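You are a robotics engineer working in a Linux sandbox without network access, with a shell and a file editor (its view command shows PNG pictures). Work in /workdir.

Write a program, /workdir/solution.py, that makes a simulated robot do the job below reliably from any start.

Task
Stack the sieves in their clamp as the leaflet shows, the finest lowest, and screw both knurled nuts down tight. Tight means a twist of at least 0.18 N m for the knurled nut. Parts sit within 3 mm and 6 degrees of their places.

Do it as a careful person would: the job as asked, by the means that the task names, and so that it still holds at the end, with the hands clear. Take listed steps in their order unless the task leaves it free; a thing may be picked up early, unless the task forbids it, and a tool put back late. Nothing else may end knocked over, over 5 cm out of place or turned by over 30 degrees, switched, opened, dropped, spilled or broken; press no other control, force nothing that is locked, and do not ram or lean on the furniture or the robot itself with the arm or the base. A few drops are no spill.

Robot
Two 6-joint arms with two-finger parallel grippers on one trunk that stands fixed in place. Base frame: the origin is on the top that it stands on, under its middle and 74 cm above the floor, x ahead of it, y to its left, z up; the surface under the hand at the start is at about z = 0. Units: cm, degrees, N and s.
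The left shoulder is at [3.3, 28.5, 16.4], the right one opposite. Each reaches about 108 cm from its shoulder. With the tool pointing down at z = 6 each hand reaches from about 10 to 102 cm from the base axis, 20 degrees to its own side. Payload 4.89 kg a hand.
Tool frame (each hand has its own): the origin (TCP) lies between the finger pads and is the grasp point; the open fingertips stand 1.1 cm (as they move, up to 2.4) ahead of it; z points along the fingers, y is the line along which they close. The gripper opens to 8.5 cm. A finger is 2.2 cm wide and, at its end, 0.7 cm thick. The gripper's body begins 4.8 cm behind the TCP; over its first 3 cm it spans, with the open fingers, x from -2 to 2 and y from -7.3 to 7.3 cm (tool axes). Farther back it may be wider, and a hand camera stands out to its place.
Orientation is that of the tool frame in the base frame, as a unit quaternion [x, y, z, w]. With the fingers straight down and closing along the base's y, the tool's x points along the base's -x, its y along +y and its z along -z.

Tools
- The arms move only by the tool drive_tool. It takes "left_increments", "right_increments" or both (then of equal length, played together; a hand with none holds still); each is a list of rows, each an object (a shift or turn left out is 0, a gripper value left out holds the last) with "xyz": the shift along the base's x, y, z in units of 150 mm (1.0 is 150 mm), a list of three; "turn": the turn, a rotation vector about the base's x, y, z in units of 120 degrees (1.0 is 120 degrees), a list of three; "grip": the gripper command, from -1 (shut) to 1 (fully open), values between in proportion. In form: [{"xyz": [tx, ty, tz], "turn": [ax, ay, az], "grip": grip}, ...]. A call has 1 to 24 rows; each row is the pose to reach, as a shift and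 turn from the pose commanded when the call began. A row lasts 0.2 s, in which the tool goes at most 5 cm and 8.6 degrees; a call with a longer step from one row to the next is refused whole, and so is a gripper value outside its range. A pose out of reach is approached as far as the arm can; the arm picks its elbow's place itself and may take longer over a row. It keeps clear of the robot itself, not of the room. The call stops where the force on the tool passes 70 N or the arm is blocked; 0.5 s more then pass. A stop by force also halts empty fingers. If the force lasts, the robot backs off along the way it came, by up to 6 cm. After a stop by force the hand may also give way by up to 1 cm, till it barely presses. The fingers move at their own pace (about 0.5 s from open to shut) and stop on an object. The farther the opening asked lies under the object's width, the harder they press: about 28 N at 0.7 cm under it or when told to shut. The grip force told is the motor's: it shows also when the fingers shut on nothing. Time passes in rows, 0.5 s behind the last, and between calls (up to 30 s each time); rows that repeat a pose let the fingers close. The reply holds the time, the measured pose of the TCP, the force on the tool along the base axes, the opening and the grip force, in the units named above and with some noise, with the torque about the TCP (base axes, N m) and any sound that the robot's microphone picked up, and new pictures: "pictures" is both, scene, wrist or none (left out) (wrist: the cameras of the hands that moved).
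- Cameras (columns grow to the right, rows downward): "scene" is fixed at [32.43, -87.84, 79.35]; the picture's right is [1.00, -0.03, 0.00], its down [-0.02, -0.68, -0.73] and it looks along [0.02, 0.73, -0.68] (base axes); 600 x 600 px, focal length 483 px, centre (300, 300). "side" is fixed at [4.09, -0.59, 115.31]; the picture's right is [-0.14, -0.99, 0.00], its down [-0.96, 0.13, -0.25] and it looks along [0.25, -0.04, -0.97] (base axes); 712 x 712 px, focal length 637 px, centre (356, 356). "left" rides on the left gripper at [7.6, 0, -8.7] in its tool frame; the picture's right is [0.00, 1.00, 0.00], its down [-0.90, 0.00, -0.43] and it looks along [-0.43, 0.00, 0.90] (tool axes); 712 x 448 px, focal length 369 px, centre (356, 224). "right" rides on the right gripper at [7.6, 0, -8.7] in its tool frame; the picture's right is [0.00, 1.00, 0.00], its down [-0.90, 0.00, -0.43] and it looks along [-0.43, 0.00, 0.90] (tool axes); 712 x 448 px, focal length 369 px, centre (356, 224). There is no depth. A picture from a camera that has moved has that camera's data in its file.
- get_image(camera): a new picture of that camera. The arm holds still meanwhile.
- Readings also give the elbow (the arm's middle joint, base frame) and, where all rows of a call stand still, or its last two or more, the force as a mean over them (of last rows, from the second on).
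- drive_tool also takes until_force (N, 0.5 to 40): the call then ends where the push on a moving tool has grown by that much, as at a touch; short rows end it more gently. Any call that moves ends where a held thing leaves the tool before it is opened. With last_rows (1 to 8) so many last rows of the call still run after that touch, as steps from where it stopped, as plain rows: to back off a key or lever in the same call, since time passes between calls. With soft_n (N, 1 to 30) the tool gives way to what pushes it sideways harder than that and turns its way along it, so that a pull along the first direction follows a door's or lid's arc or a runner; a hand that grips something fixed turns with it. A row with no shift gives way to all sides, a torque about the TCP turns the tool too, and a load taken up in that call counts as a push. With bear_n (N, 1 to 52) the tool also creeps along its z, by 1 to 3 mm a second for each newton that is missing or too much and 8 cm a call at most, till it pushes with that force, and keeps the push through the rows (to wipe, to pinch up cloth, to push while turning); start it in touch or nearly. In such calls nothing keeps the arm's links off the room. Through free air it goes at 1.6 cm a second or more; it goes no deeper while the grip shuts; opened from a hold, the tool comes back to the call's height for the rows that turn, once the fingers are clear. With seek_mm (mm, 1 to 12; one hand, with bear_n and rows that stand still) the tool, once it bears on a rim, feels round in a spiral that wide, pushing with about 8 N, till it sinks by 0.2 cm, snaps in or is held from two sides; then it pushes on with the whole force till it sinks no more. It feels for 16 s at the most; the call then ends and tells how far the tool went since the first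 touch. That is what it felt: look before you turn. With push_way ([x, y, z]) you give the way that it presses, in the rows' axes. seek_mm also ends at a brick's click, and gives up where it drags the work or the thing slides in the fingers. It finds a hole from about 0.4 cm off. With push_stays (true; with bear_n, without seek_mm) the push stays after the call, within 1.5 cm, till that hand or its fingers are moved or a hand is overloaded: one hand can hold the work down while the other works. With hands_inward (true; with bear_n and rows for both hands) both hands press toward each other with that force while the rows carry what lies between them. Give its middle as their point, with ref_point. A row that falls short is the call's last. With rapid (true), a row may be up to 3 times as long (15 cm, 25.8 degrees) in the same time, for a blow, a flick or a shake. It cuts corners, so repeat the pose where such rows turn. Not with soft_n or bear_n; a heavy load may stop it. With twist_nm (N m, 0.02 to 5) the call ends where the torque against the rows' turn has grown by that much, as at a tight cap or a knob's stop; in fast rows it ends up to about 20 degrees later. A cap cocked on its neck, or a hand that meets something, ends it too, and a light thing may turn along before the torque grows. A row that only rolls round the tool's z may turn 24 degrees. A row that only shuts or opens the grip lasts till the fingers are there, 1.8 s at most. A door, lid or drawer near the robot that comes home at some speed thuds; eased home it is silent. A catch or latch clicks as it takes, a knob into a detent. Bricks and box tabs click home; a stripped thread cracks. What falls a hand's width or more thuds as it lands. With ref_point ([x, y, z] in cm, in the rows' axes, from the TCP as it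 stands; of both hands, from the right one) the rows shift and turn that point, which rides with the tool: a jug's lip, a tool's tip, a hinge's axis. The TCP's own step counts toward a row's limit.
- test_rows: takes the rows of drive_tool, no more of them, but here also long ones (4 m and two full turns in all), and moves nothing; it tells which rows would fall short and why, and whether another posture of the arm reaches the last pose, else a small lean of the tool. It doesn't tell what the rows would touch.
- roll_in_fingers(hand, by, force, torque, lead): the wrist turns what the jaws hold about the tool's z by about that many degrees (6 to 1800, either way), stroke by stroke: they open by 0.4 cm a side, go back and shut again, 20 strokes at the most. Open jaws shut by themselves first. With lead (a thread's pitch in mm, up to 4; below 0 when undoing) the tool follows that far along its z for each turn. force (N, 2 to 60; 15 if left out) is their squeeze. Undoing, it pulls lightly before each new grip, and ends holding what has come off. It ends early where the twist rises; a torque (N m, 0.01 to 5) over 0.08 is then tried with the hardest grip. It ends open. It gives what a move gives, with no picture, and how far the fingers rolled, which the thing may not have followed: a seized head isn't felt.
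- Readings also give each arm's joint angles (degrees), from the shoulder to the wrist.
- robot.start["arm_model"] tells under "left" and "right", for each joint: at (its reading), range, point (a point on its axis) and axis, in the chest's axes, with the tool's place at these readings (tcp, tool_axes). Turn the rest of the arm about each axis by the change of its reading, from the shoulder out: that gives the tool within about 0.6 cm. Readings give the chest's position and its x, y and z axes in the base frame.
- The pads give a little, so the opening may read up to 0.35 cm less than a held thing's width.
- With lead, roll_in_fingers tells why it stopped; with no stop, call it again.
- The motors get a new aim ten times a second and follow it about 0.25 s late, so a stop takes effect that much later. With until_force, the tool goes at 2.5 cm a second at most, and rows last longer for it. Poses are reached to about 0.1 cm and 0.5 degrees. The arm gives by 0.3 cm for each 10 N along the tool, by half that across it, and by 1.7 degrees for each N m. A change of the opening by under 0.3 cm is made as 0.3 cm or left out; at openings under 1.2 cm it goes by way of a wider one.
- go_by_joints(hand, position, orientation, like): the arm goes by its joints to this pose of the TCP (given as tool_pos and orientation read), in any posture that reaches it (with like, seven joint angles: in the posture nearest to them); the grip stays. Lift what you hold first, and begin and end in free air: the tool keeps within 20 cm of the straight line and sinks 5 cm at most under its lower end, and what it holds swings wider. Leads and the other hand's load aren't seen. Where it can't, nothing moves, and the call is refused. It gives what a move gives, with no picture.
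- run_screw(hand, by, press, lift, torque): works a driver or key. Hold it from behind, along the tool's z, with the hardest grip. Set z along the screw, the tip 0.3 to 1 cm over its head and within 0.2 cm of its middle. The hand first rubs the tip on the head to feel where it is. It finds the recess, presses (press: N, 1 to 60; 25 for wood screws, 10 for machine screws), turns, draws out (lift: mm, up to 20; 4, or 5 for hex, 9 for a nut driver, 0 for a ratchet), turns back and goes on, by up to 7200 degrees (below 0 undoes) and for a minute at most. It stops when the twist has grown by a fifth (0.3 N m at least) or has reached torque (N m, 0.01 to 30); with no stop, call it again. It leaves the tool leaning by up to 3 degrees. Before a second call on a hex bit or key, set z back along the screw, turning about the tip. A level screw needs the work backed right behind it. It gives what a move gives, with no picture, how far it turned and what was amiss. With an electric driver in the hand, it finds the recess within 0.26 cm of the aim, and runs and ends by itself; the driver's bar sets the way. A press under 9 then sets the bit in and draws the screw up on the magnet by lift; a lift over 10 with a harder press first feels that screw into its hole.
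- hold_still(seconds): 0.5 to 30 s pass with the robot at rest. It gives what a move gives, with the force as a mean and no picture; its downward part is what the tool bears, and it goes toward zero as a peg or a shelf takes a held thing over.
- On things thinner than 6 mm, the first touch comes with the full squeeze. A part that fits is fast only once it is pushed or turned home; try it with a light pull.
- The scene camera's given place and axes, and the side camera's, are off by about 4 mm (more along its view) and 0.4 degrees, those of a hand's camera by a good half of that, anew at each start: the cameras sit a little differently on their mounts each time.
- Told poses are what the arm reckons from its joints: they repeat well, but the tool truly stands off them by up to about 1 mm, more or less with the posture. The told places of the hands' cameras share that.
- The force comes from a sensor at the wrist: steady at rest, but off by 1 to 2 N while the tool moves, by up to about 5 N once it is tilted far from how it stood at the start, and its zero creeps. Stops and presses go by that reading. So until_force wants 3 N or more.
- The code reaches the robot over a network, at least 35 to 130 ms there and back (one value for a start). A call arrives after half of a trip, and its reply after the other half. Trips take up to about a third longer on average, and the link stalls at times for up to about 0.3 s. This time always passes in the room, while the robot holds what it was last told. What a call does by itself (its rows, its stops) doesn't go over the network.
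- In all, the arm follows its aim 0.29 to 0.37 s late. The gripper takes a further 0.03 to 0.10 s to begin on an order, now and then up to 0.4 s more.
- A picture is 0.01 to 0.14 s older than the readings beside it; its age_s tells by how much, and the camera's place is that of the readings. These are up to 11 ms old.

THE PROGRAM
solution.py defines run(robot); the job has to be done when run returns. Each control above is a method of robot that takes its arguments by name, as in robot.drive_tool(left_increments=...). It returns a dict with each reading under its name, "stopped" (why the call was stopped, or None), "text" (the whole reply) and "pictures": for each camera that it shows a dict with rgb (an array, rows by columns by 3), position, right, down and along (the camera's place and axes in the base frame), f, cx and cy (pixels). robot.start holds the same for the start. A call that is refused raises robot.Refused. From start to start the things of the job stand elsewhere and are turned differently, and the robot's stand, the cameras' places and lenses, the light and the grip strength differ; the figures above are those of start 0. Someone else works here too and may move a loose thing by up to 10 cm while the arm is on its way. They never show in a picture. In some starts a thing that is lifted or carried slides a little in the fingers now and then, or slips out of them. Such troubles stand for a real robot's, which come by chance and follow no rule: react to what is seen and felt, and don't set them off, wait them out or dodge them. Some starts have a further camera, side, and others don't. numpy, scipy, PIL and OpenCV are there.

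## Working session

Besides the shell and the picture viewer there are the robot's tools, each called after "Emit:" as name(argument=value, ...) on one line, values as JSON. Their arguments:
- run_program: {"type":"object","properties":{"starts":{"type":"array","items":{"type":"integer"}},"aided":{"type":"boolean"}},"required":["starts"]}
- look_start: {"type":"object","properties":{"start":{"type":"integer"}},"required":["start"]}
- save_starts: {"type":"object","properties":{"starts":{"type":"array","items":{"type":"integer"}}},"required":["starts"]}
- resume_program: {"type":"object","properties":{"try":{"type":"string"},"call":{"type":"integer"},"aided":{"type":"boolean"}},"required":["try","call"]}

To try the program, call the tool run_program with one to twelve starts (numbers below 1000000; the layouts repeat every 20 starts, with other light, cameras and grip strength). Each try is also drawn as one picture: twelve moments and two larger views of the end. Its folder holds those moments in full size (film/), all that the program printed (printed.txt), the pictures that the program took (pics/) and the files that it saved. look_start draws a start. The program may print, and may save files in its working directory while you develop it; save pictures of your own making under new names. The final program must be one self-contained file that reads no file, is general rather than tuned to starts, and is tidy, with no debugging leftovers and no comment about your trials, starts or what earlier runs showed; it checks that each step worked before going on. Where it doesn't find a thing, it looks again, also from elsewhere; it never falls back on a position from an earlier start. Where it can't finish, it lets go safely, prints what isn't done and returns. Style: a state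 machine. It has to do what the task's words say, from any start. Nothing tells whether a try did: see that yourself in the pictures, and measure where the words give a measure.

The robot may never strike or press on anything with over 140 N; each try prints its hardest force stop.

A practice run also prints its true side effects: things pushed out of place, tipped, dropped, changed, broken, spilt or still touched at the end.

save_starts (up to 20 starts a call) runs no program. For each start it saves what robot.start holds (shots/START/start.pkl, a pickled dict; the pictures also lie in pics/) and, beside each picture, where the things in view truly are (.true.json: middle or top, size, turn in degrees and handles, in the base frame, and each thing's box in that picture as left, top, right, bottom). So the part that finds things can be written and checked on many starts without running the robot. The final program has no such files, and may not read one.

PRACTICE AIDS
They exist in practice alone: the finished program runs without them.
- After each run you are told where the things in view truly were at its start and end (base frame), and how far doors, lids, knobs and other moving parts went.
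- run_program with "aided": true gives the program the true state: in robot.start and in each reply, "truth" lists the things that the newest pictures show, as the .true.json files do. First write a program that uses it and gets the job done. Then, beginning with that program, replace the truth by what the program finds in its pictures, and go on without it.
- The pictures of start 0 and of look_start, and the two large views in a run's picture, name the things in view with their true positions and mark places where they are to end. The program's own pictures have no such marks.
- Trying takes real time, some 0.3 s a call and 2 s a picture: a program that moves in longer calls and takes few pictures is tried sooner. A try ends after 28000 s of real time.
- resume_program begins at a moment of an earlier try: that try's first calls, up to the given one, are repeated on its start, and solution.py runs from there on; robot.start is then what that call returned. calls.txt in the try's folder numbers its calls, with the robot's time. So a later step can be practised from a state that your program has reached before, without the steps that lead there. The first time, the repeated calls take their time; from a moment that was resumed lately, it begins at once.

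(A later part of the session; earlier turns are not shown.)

```bash
cd /workdir; cat dev/t_any.py dev/t_any2.py dev/x3.py dev/harness.py dev/env.py dev/edit.py
```

```text
from env import *
from drops import crop
def load_drops(f='/tmp/drops.pkl'):
    return [(a,b,c,[View(p,Camera(**cam),tcp,tool,op) for p,cam,tcp,tool,op in V]) for a,b,c,V in pickle.load(open(f,'rb'))]
CUPW=((2.45,0,SPIGOT),(2.79,SPIGOT,2.6),(BORE,2.6,0.71))
WALLS={**{k:CUPW for k in STACK},'lid':((2.45,0,SPIGOT),(2.79,SPIGOT,LID_TOP),(KNOB,LID_TOP,2.4)),'washer':((1.09,0,1.0),(HOLE,1.0,0)),'nut':((0.9,0,COLLAR),(1.45,COLLAR,1.6),(HOLE,1.6,0))}
def turned_outline(walls,eye):
    rows=np.vstack([arc(r,z,count=int(6+14*r)) for r,*ends in walls for z in ends]+[flanks(r,lo,hi,eye,int(2+3*(hi-lo))) for r,lo,hi in walls if lo<hi])
    rays=eye-rows[:,:3]
    sight=rows[:,None,:3]+np.arange(0.1,6,0.14)[:,None]*(rays/norm(rays)[:,None])[:,None]
    r,z=norm(sight[...,:2]),sight[...,2]
    solid=sum((r<radius-0.02*np.sign(hi-lo))*(np.sign(z-lo)-np.sign(z-hi)) for radius,lo,hi in walls)
    return rows[(solid<=0).all(1)]
def lowest(kind,up): return min(z*up[2]-r*norm(up[:2]) for r,*ends in WALLS[kind] for z in ends)
def resting(kind,spot,up): return at_height(spot-up*SHAPES[kind].height/2,spot[2]-lowest(kind,up))
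def starts():
    return [leaned(level_axes(a),0,l) for l,n in ((0,1),(25,6),(55,8),(90,10),(125,6),(155,5),(180,1)) for a in np.arange(n)*360./n]
if __name__=='__main__':
  ims=[];lab=[]
  for r,k,t,V in load_drops():
    if k=='bar' or len(V)<2: continue
    c=np.array(t['centre'])
    for v in V[1:]:
        t0=time.time(); o=partial(turned_outline,WALLS[k]); px=v.f/norm(v.eye-c); R=SHAPES[k].radius
        seed=v.on_level(v.project(c+np.random.normal(0,0.1*R,3)),1.3 if k in STACK else 0.7)
        F=[]
        for ax in starts():
            ctr=v.on_level(v.project(seed),resting(k,np.zeros(3),ax[:,2])[2]+ax[2,2]*SHAPES[k].height/2)
            org,ax=best_shift(v,o,resting(k,at_height(ctr,0),ax[:,2]),ax,grid(0.35*R,0.07*R))
            F.append(refine(v,o,org,ax,(0.15*R,)*3+(6,6,0),px*R*np.array([0.16,0.11,0.07,0.04,0.03])))
        F.sort(key=lambda f:-f.found); f=F[0]; up=f.axes[:,2]
        alt=next((g for g in F if dot(g.axes[:,2],up)<0.9),f)
        print(r,k,t['tilt'],'| lean %.0f f%.2f low %.2f'%(f.lean,f.found,f.origin[2]+lowest(k,up)),f.origin+up*SHAPES[k].height/2-c,'| alt %.0f f%.2f low %.2f'%(alt.lean,alt.found,alt.origin[2]+lowest(k,alt.axes[:,2])),'%.1fs'%(time.time()-t0))
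        p=v.project(c); h=1.5*R*px; ims.append(cv2.resize(draw(v,[(o,f)],(p[0]-h,p[1]-h,p[0]+h,p[1]+h),110/h),(220,220))); lab.append(f'{k} {t["tilt"]}/{f.lean:.0f}')
  mont(ims,6,'/workdir/pics/m.png',lab)
from t_any import *
def stuff(view,kind):
    if kind=='washer': return np.clip((-0.45-layer(view,'light'))/0.3,0,1)*layer(view,'grey')
    return layer(view,kind if kind in HUES else 'grey')
def cover(view,kind,fit):
    def hull(r,*hs): return fit.origin+np.vstack([r*unit(np.arange(0.,360,15))+z*UP for z in hs])@fit.axes.T
    shown=view.open_to_view-view.hiding(*(hull(*w) for w in WALLS[kind]))
    if kind in SIEVES and dot(view.eye-fit.origin,fit.axes[:,2])>2.6:
        shown*=np.maximum(view.hiding(hull(BORE,0.71)),view.hiding(hull(BORE,2.6)))
    return shown
def iou(view,kind,fit,mask):
    m=cover(view,kind,fit); near=view.open_to_view-view.hiding(fit.origin+fit.axes[:,2]*SHAPES[kind].height/2+1.5*SHAPES[kind].radius*np.vstack([unit(np.arange(0.,360,15)),UP]))
    return (m*mask).sum()/(np.maximum(m,mask*near).sum()+1)
def hyps(v,k,seed):
    o=partial(turned_outline,WALLS[k]); px=v.f/norm(v.eye-seed); R=SHAPES[k].radius; F=[]
    for ax in starts():
      for lift in (0,1.8):
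        if lift and 30<np.degrees(np.arccos(ax[2,2]))<170: continue
        ctr=v.on_level(v.project(seed),lift+resting(k,np.zeros(3),ax[:,2])[2]+ax[2,2]*SHAPES[k].height/2)
        org,ax=best_shift(v,o,resting(k,at_height(ctr,lift),ax[:,2]),ax,grid(0.28*R,0.07*R))
        f=refine(v,o,org,ax,(0.15*R,)*3+(10,10,0),px*R*np.array([0.14,0.1,0.07,0.05]))
        F.append(refine(v,o,f.origin,f.axes,(0.15*R,)*3+(10,10,0),(3,2,1.5)))
    return F
if __name__=='__main__':
  np.random.seed(1)
  for r,k,t,V in load_drops():
    if k=='bar' or len(V)<3: continue
    c=np.array(t['centre']); o=partial(turned_outline,WALLS[k]); M=[stuff(v,k).astype(np.float32) for v in V[1:]]; out=[]; J=[]; t0=time.time()
    for i,v in enumerate(V[1:]):
        R=SHAPES[k].radius; seed=v.on_level(v.project(c+np.random.normal(0,0.1*R,3)),1.3 if k in STACK else 0.7)
        F=hyps(v,k,seed); S=[(f.found+iou(v,k,f,M[i]),f) for f in F]; S.sort(key=lambda s:-s[0]); s,f=S[0]; up=f.axes[:,2]
        dif=lambda g,up:(abs if k=='washer' else float)(dot(g.axes[:,2],up))<0.95
        alt=next((g for g in S if dif(g[1],up)),S[0])
        out.append('%3.0f s%.2f e%.1f (%3.0f %.2f)'%(f.lean,s,norm(f.origin+up*SHAPES[k].height/2-c),alt[1].lean,alt[0]))
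        w=V[2-i]
        for s,f in S[:12]:
            g=refine(w,o,f.origin,f.axes,(0.05,)*3+(1,1,0),(3,2,1.5)); J.append((s+g.found+iou(w,k,g,M[1-i]),g))
    J.sort(key=lambda s:-s[0]); s,f=J[0]; up=f.axes[:,2]; alt=next((g for g in J if dif(g[1],up)),J[0])
    print(f"{r:3}{k:7}{t['tilt']:4}",'|',' | '.join(out),'|| %3.0f s%.2f e%.1f (%3.0f %.2f)'%(f.lean,s/2,norm(f.origin+up*SHAPES[k].height/2-c),alt[1].lean,alt[0]/2),'%.1fs'%(time.time()-t0))

_normal=Job.run
def _key(n):
    for k in SHAPES:
        if k in n.split() and n!='sieve clamp': return k
def _x3(self):
    R=_R[0]; sc=self.scene
    T={}
    cl=[t for t in self.link.readings['truth'] if t['name']=='sieve clamp']
    if cl and cl[0]['tilt']>50: return _normal(self)
    rng=np.random.default_rng(int(abs(self.link.readings['left_tool_pos'][0])*100))
    self.wake(); self.survey()
    todo=list(sc.loose); rng.shuffle(todo)
    for part in todo:
      try:
        if part not in sc.loose: continue
        natural=rng.random()<0.5 or part.kind=='bar'
        t0=0 if natural else rng.choice([-45,-60,-70,45])
        ms=[self.planner.awkward(a,part,t0) for a in self.arms.values()]
        m=min(ms,key=lambda m:m.cost)
        if not np.isfinite(m.cost): continue
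        self.move=m; arm=m.arm; self.park(arm.other)
        if part not in sc.update(self.travel(arm,raised(m.pick,HOVER),SHAPES[part.kind].opening,True,[m.pick]),part.origin,8): continue
        m=self.move=self.planner.awkward(arm,part,t0)
        if not np.isfinite(m.cost): continue
        self.travel(arm,raised(m.pick,HOVER),SHAPES[part.kind].opening,False,[m.pick])
        if self.grasp()==self.approach: continue
        if natural:
            a=arm.pose(); tgt=pose(at_height(sc.clamp.origin,29.6),a[3]+rng.uniform(-30,30),0)
            way=self.free_way(arm,tgt)
            if way is None: arm.let_go(); continue
            P=sampled(unwound([a,*way])); k=rng.integers(1,len(P))
            if k>1: arm.play(P[:max(k-3,1)])
            rest=P[max(k-3,1):k+2][:20]
            rows=arm.rows(rest); 
            for r in list(rows.values())[0][-3:]: r['grip']=grip_value(SHAPES[part.kind].opening)
            self.link.call('drive_tool',**rows); arm.load=None
        else:
            g=self.planner.spot(arm) if False else None
            for _ in range(30):
                tgt=pose((rng.uniform(28,46),rng.uniform(-40,30),rng.uniform(9,13)),arm.pose()[3]+rng.uniform(-40,40),rng.choice([20,45,45]) if t0<0 else rng.choice([-45,-70]))
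                if norm((tgt[:3]-sc.clamp.origin)[:2])>12 and self.free_way(arm,tgt): break
            self.travel(arm,tgt); arm.let_go()
        at=arm.pose(); self.link.call('hold_still',seconds=2)
        arm.rise(CLEAR)
        v=self.overview(arm.side,np.clip(at[0]+5,30,46),np.clip(at[1],-45,40))
        c=[t for t in self.link.readings['truth'] if _key(t['name'])==part.kind and all(norm(np.array(t['centre'][:2])-p.origin[:2])>1 for p in sc.loose if p.kind==part.kind)]
        c=sorted(c,key=lambda t:norm(np.array(t['centre'][:2])-at[:2]))
        R.note('DROP',part.kind,'natural' if natural else f'tilt {t0}',at,[(t['centre'],t['tilt']) for t in c])
        if c:
            p=np.array(c[0]['centre'])
            sc.loose=[q for q in sc.loose if norm(q.origin[:2]-p[:2])>5.5]
            if c[0]['tilt']>4 or c[0]['foot_top_z'][0]>0.3:
                for h,z in ((rng.uniform(-60,60),14),(rng.uniform(-90,90),9)):
                    g=pose(at_height(p,z+max(p[2]-1.3,0)),h,0)
                    if self.free_way(arm,g,OPEN): self.travel(arm,g,OPEN,True); R.note('SHOT',part.kind)
                arm.rise(CLEAR)
      except Setback as e:
        R.note('skip',e)
        for a in self.arms.values():
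            if a.load: a.let_go()
        try: self.wake()
        except Setback: return
    for p in OVERVIEW: self.overview(*p)
    R.note('END')
Job.run=_x3


# ================= development harness (not part of the final program)
import pickle as _pickle, time as _time, traceback as _tb
np.set_printoptions(precision=2,suppress=True,linewidth=200)
_R=[None]
class _Recorder:
    def __init__(s, robot, limit):
        s._r=robot; s._t0=_time.time(); s._limit=limit; s._hard=0; s._t=0
        s.Refused=robot.Refused; s.start=robot.start; s._n=0
        s._f=open('log.pkl','wb'); s._dump('start',{},robot.start); s._g=open('trace.txt','w'); s._s=open('states.pkl','wb')
    def _dump(s,name,k,r):
        if isinstance(r,dict):
            r=dict(r); r['pictures']={c:{a:b for a,b in p.items() if a!='rgb'} for c,p in (r.get('pictures') or {}).items()}
        _pickle.dump((s._n,name,k,r,_time.time()-s._t0),s._f); s._f.flush()
    def note(s,*a):
        print(f'[{s._n} {s._t:.0f}s]',*a,file=s._g,flush=True)
    def __getattr__(s,name):
        f=getattr(s._r,name)
        def call(**k):
            if _time.time()-s._t0>s._limit or s._hard>5: raise SystemExit('guard')
            s._n+=1
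            try: r=f(**k)
            except s._r.Refused as e:
                s._dump(name,k,'REFUSED '+str(e)); s.note('REFUSED',e); raise
            s._dump(name,k,r); s._t=r.get('time_s',s._t)
            if 'until_force' in k: s._stop=r.get('stopped')
            if r.get('stopped') and 'as much as was asked' not in r['stopped']: s.note('   stop:',r['stopped'][:90])
            if name=='test_rows' and 'short' in r['text']: s.note('   test:',r['text'][:150])
            if r.get('stopped') and 'limit' in r['stopped']: s._hard+=1
            return r
        return call
def _plain(o):
    if isinstance(o,Arm): return dict(side=o.side,load=_plain(o.load),camera=_plain(o.camera))
    if isinstance(o,(list,tuple)): return [_plain(x) for x in o]
    if isinstance(o,(Part,Hold,Move,Fit,Scene,Camera)): return {k:_plain(v) for k,v in vars(o).items()}
    return o
def _trace(name):
    f=getattr(Job,name)
    def g(self):
        R=_R[0]; m=self.move
        R.note(name.upper(),(self.scene.to_do() or ['-'])[0], '' if m is None or name not in('grasp',) else f'{m.arm.side} pick {m.pick} place {m.place} {m.heading} part {m.part.origin} {m.part.angle}')
        _pickle.dump((R._n,name,_plain(self.scene),_plain(m),{k:_plain(a) for k,a in self.arms.items()}),R._s); R._s.flush()
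        try: return f(self)
        except Setback as e: R.note('SETBACK',e); raise
    setattr(Job,name,g)
if _QUICK:
    def _noscrew(self):
        self.move.arm.let_go(); self.move.taken=False; self.scene.placed.append(('nut',self.move.place)); self.move.arm.rise(CLEAR); return self.approach
    Job.screw=_noscrew
for _n in _STATES:
    if hasattr(Job,_n): _trace(_n)
def _spy(cls,name,show):
    f=getattr(cls,name,None)
    if f is None: return
    def g(self,*a,**k):
        r=f(self,*a,**k)
        try: _R[0].note('   '+name,show(self,r,*a))
        except Exception as e: _R[0].note('   '+name,'spy failed',e)
        return r
    setattr(cls,name,g)
def _f(f): return None if f is None else f'{f.origin} a{f.angle:.1f} lean{f.lean:.1f} v{f.in_view:.2f} f{f.found:.2f}'
_spy(Scene,'refit_clamp',lambda s,r,*a:f'{r:.2f} {_f(s.clamp)}')
_spy(Scene,'stud_tip',lambda s,r,v,x,*a:f'{x} {r[0]-s.seat("bar",x,STUD_TOP) if r else None}')
_spy(Scene,'rim',lambda s,r,*a:f'{(r-s.seat("pan",0,r[2]))[:2]}')
_spy(Scene,'part_at_seat',lambda s,r,v,k,x:None if r is None else f'{k} {r.origin-s.seat(k,x)} lean{r.lean:.1f} f{r.found:.2f}')
_spy(Scene,'take_stock',lambda s,r,*a:f'missing {s.missing()} '+' '.join(f'{p.kind}:{p.merit:.2f}' for p in s.loose))
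_spy(Hold,'measure',lambda s,r,v:f'{s.offset} tilt {s.tilt:.1f} a {s.angle}')
_spy(Job,'underside',lambda s,r,*a:f'{s.move.part.kind} {r-SEATS[s.move.part.kind]:.2f} at {s.move.arm.pose()} stop {bool(_R[0]._stop)}')
_fh=fit_height
def fit_height(v,o,g,a):
    r=_fh(v,o,g,a)
    if o is nut_outline: _R[0].note('   nut z %.2f f%.2f'%(r.origin[2],r.found))
    return r
_fc=fitted_camera
def fitted_camera(*a):
    r=_fc(*a); _R[0].note('   camera',r.place,'%.2f'%r.matched); return r
_run=run
def run(robot):
    rec=_R[0]=_Recorder(robot,_LIMIT)
    try: _run(rec)
    except SystemExit as e: print('EXIT',e)
    except Exception: print(_tb.format_exc()[-900:])
    import resource; print('%d MB'%(resource.getrusage(resource.RUSAGE_SELF).ru_maxrss/1024),end=' ')
    print('real %d s, sim %d s, %d calls'%(_time.time()-rec._t0,rec._t,rec._n))
import sys,os,glob,time; sys.path[:0]=['/workdir','/workdir/dev']
from logs import *; from mont import mont; from truth import truth,start
for _f in sorted(glob.glob('/workdir/src/*.py')): exec(compile(open(_f).read(),_f,'exec'))
np.set_printoptions(precision=2,suppress=True,linewidth=170)
def mkview(c,p,r,mount=None):
    return View(p,mount or NOMINAL,np.array(r[c+'_tool_pos']),Rotation.from_quat(r[c+'_orientation']).as_matrix(),r[c+'_grip_width'])
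def key(n):
    if n=='sieve clamp': return 'clamp'
    for k in SHAPES:
        if k in n.split(): return k
def draw(view,items,box=None,zoom=3):
    im=view.rgb.astype(np.uint8); x0,y0,x1,y1=box or (0,0,712,448); x0=max(0,int(x0));y0=max(0,int(y0))
    im=cv2.resize(im[y0:int(y1),x0:int(x1)],None,fx=zoom,fy=zoom,interpolation=cv2.INTER_CUBIC)
    for shape,f in items:
        o=shape((view.eye-f.origin)@f.axes); _,px,n=projected(view,o,f.origin,f.axes)
        for q,k in zip(px,o[:,6]): cv2.circle(im,tuple(np.round((q+0.5-[x0,y0])*zoom-0.5).astype(int).tolist()),1,[(255,0,0),(0,255,255),(255,0,255),(0,255,0)][int(k)],-1)
    return im
DATA=sorted(glob.glob('/workdir/runs/00[78]_*'))
def dataset():
    """per run: list of (n,side,view,truth things)"""
    for run in DATA:
        S=list(shots(run)); M={}
        for c in('left','right'):
            n,cc,p,r=[x for x in S if x[1]==c and x[3][c+'_tool_pos'][0]<40 and x[0]>0][0]; M[c]=fitted_camera(p,mkview(c,p,r).table_colour())
        yield run,[(n,c,mkview(c,p,r,M[c]),r['truth']) for n,c,p,r in S if n>0]
def origin_of(t): return at_height(t['centre'],t['foot_top_z'][0])


def states(run):
    out=[]
    with open(f'{run}/states.pkl','rb') as f:
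        while True:
            try: out.append(pickle.load(f))
            except (EOFError,pickle.UnpicklingError): return out
def _part(d): return Part(**{k:v for k,v in d.items() if k in Part.__dataclass_fields__})
def restore(run,n,name=None):
    """the job as it stood at the last state that began at or before call n"""
    S=[s for s in states(run) if s[0]<=n and name in (None,s[1])][-1]; L={x[0]:x[3] for x in log(run)}
    class R: start=[L[i] for i in range(S[0]+1) if isinstance(L[i],dict) and 'time_s' in L[i]][-1]
    job=Job(R); sc=job.scene
    for k,v in S[2].items(): setattr(sc,k,v)
    sc.clamp=Fit(**sc.clamp) if sc.clamp else None; sc.loose=[_part(d) for d in sc.loose]; sc.placed=[tuple(p) for p in sc.placed]
    for side,d in S[4].items():
        a=job.arms[side]; a.camera=Camera(**d['camera'])
        if d['load']: a.load=Hold(**{**d['load'],'part':_part(d['load']['part'])})
    if S[3]:
        m=dict(S[3]); m['arm']=job.arms[m['arm']['side']]; m['part']=m['arm'].load.part if m['arm'].load else next((p for p in sc.loose if norm(p.origin-m['part']['origin'])<1e-6),_part(m['part'])); job.move=Move(**m)
    return job
def view_at(run,n,job=None):
    (k,c,p,r),=list(shots(run,[n]))[:1]
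    job=job or restore(run,n)
    return mkview(c,p,r,job.arms[c].camera)
def true_scene(s):
    T=truth(s); sc=Scene(); cl=[t for t in T if t['name']=='sieve clamp'][0]
    sc.clamp=Fit(at_height(cl['centre'],0),level_axes(float(cl['yaw'])))
    sc.loose=[Part(key(t['name']),at_height(t['centre'],0),float(t['yaw']) if key(t['name'])=='bar' else t['yaw']-90. if key(t['name']) in SIEVES else None,1.0) for t in T if key(t['name']) not in (None,'clamp')]
    lf=[t for t in T if t['name']=='leaflet'][0]; a=lf['yaw']+90.; foot=at_height(lf['centre'],0)-unit(a)*LEAFLET_DEPTH/2
    steps=(0, 0.6, 1.2, 1.9, 2.6, 3.3, 4, 5, 6.5, 9, 12, 15.3)
    sc.leaflet=[prism(foot+unit(a)*(p+LEAFLET_DEPTH)/2,0.8+1.73*q,0,((LEAFLET_DEPTH-p)/2,LEAFLET_HALF+0.7),a) for p,q in zip(steps,steps[1:])]
    return sc
def sub(path, old, new):
    s=open(path).read(); assert s.count(old)==1,(path,old[:60],s.count(old)); open(path,'w').write(s.replace(old,new))
def between(path, a, b, new):
    s=open(path).read(); i=s.index(a); j=s.index(b,i) if b else len(s); open(path,'w').write(s[:i]+new+s[j:])
A,B,C,D,E,F,G,H=[f'/workdir/src/{n}.py' for n in 'a_head b_kin c_see d_find e_arm f_scene g_plan h_job'.split()]
```

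```bash
cd /workdir/dev; ls /tmp/drops.pkl; grep -h DROP ../runs/022_*/trace.txt | sed 's/\[[^]]*s\] //' | awk '{print}' | grep natural | sed -E 's/\[ *[-0-9. ]+\] //' | cut -c1-110 | awk '{k=$2; print}' | grep -v ", 0)\]$" | head -40; grep -h DROP ../runs/022_*/trace.txt | grep -c natural; OMP_NUM_THREADS=1 python t_any2.py
```

```text
/tmp/drops.pkl
DROP nut natural [([39.9, -14.7, 0.8], 180), ([46.3, 10.7, 1.5], 90)]
DROP pan natural []
DROP bar natural []
DROP orange natural [([34.8, -2.2, 2.3], 30)]
DROP green natural [([26.6, 9.9, 1.3], 180)]
DROP washer natural [([34.3, -29.1, 0.5], 180)]
DROP washer natural [([33.7, -26.9, 0.5], 0), ([44.7, 23.9, 0.5], 180)]
DROP nut natural [([48.2, 9.0, 0.8], 180)]
DROP bar natural [([36.2, 2.3, 0.7], 180)]
24
21 nut     180 | 177 s1.69 e0.2 ( 20 1.63) | 178 s1.74 e0.1 (157 1.54) || 178 s1.69 e0.1 ( 27 1.57) 1.7s
26 green   180 | 178 s1.70 e0.0 (160 1.43) | 179 s1.61 e0.0 (161 1.42) || 179 s1.67 e0.0 (160 1.30) 2.6s
32 teal     52 |  52 s1.75 e0.1 (124 1.25) | 127 s1.29 e0.6 ( 55 1.20) ||  52 s1.74 e0.1 (127 1.29) 2.4s
42 yellow   25 |  25 s1.40 e0.1 (150 1.28) |  25 s1.35 e0.0 (151 1.24) ||  25 s1.37 e0.1 (150 1.24) 2.4s
42 washer  180 | 177 s1.52 e0.1 (130 1.24) | 176 s1.62 e0.1 (157 1.26) || 176 s1.59 e0.1 (157 1.23) 1.2s
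42 orange   45 |  45 s1.67 e0.2 (131 1.32) |  45 s1.67 e0.1 (131 1.38) ||  45 s1.66 e0.2 (130 1.35) 2.5s
42 nut      24 |  24 s1.69 e0.1 ( 25 1.49) |  21 s1.70 e0.2 ( 33 1.54) ||  21 s1.65 e0.2 ( 33 1.48) 1.6s
42 washer   90 |  88 s1.33 e0.1 ( 19 1.09) |  91 s1.65 e0.1 (157 1.29) ||  89 s1.46 e0.1 ( 55 1.09) 1.2s
47 washer  180 |   5 s1.63 e0.0 (136 1.34) |   4 s1.66 e0.0 (153 1.48) ||   5 s1.64 e0.0 (153 1.27) 1.2s
47 washer  180 |   4 s1.64 e0.0 (126 1.28) | 179 s1.63 e0.1 ( 28 1.38) ||   4 s1.63 e0.0 ( 28 1.19) 1.2s
63 washer  180 |   3 s1.51 e0.1 (159 1.46) | 177 s1.59 e0.1 ( 28 1.42) ||   2 s1.52 e0.1 (159 1.27) 1.2s
63 nut      90 |  93 s1.41 e0.1 (121 1.31) | 125 s1.37 e0.3 ( 92 1.37) ||  92 s1.41 e0.1 (125 1.37) 1.8s
9  nut     180 | 178 s1.79 e0.1 ( 23 1.63) |   5 s1.75 e0.4 (178 1.74) || 178 s1.76 e0.1 (  5 1.62) 1.7s
9  nut     180 | 177 s1.82 e0.1 ( 20 1.63) | 177 s1.73 e0.1 ( 21 1.66) || 177 s1.77 e0.1 (  1 1.57) 1.8s
9  washer  180 |   3 s1.67 e0.1 ( 54 1.42) |   3 s1.73 e0.1 ( 53 1.45) ||   3 s1.70 e0.1 ( 54 1.37) 1.2s
9  teal     14 |   8 s1.30 e0.9 ( 25 1.15) |  15 s1.63 e0.1 ( 27 1.16) ||  15 s1.63 e0.1 (165 1.13) 2.5s
9  purple  180 | 179 s1.62 e0.1 (161 1.46) | 179 s1.69 e0.1 (161 1.35) || 179 s1.66 e0.1 (161 1.35) 2.5s
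9  orange   25 |  24 s1.65 e0.1 ( 26 1.22) |  24 s1.66 e0.1 ( 22 1.25) ||  24 s1.66 e0.1 ( 21 1.16) 2.3s
```

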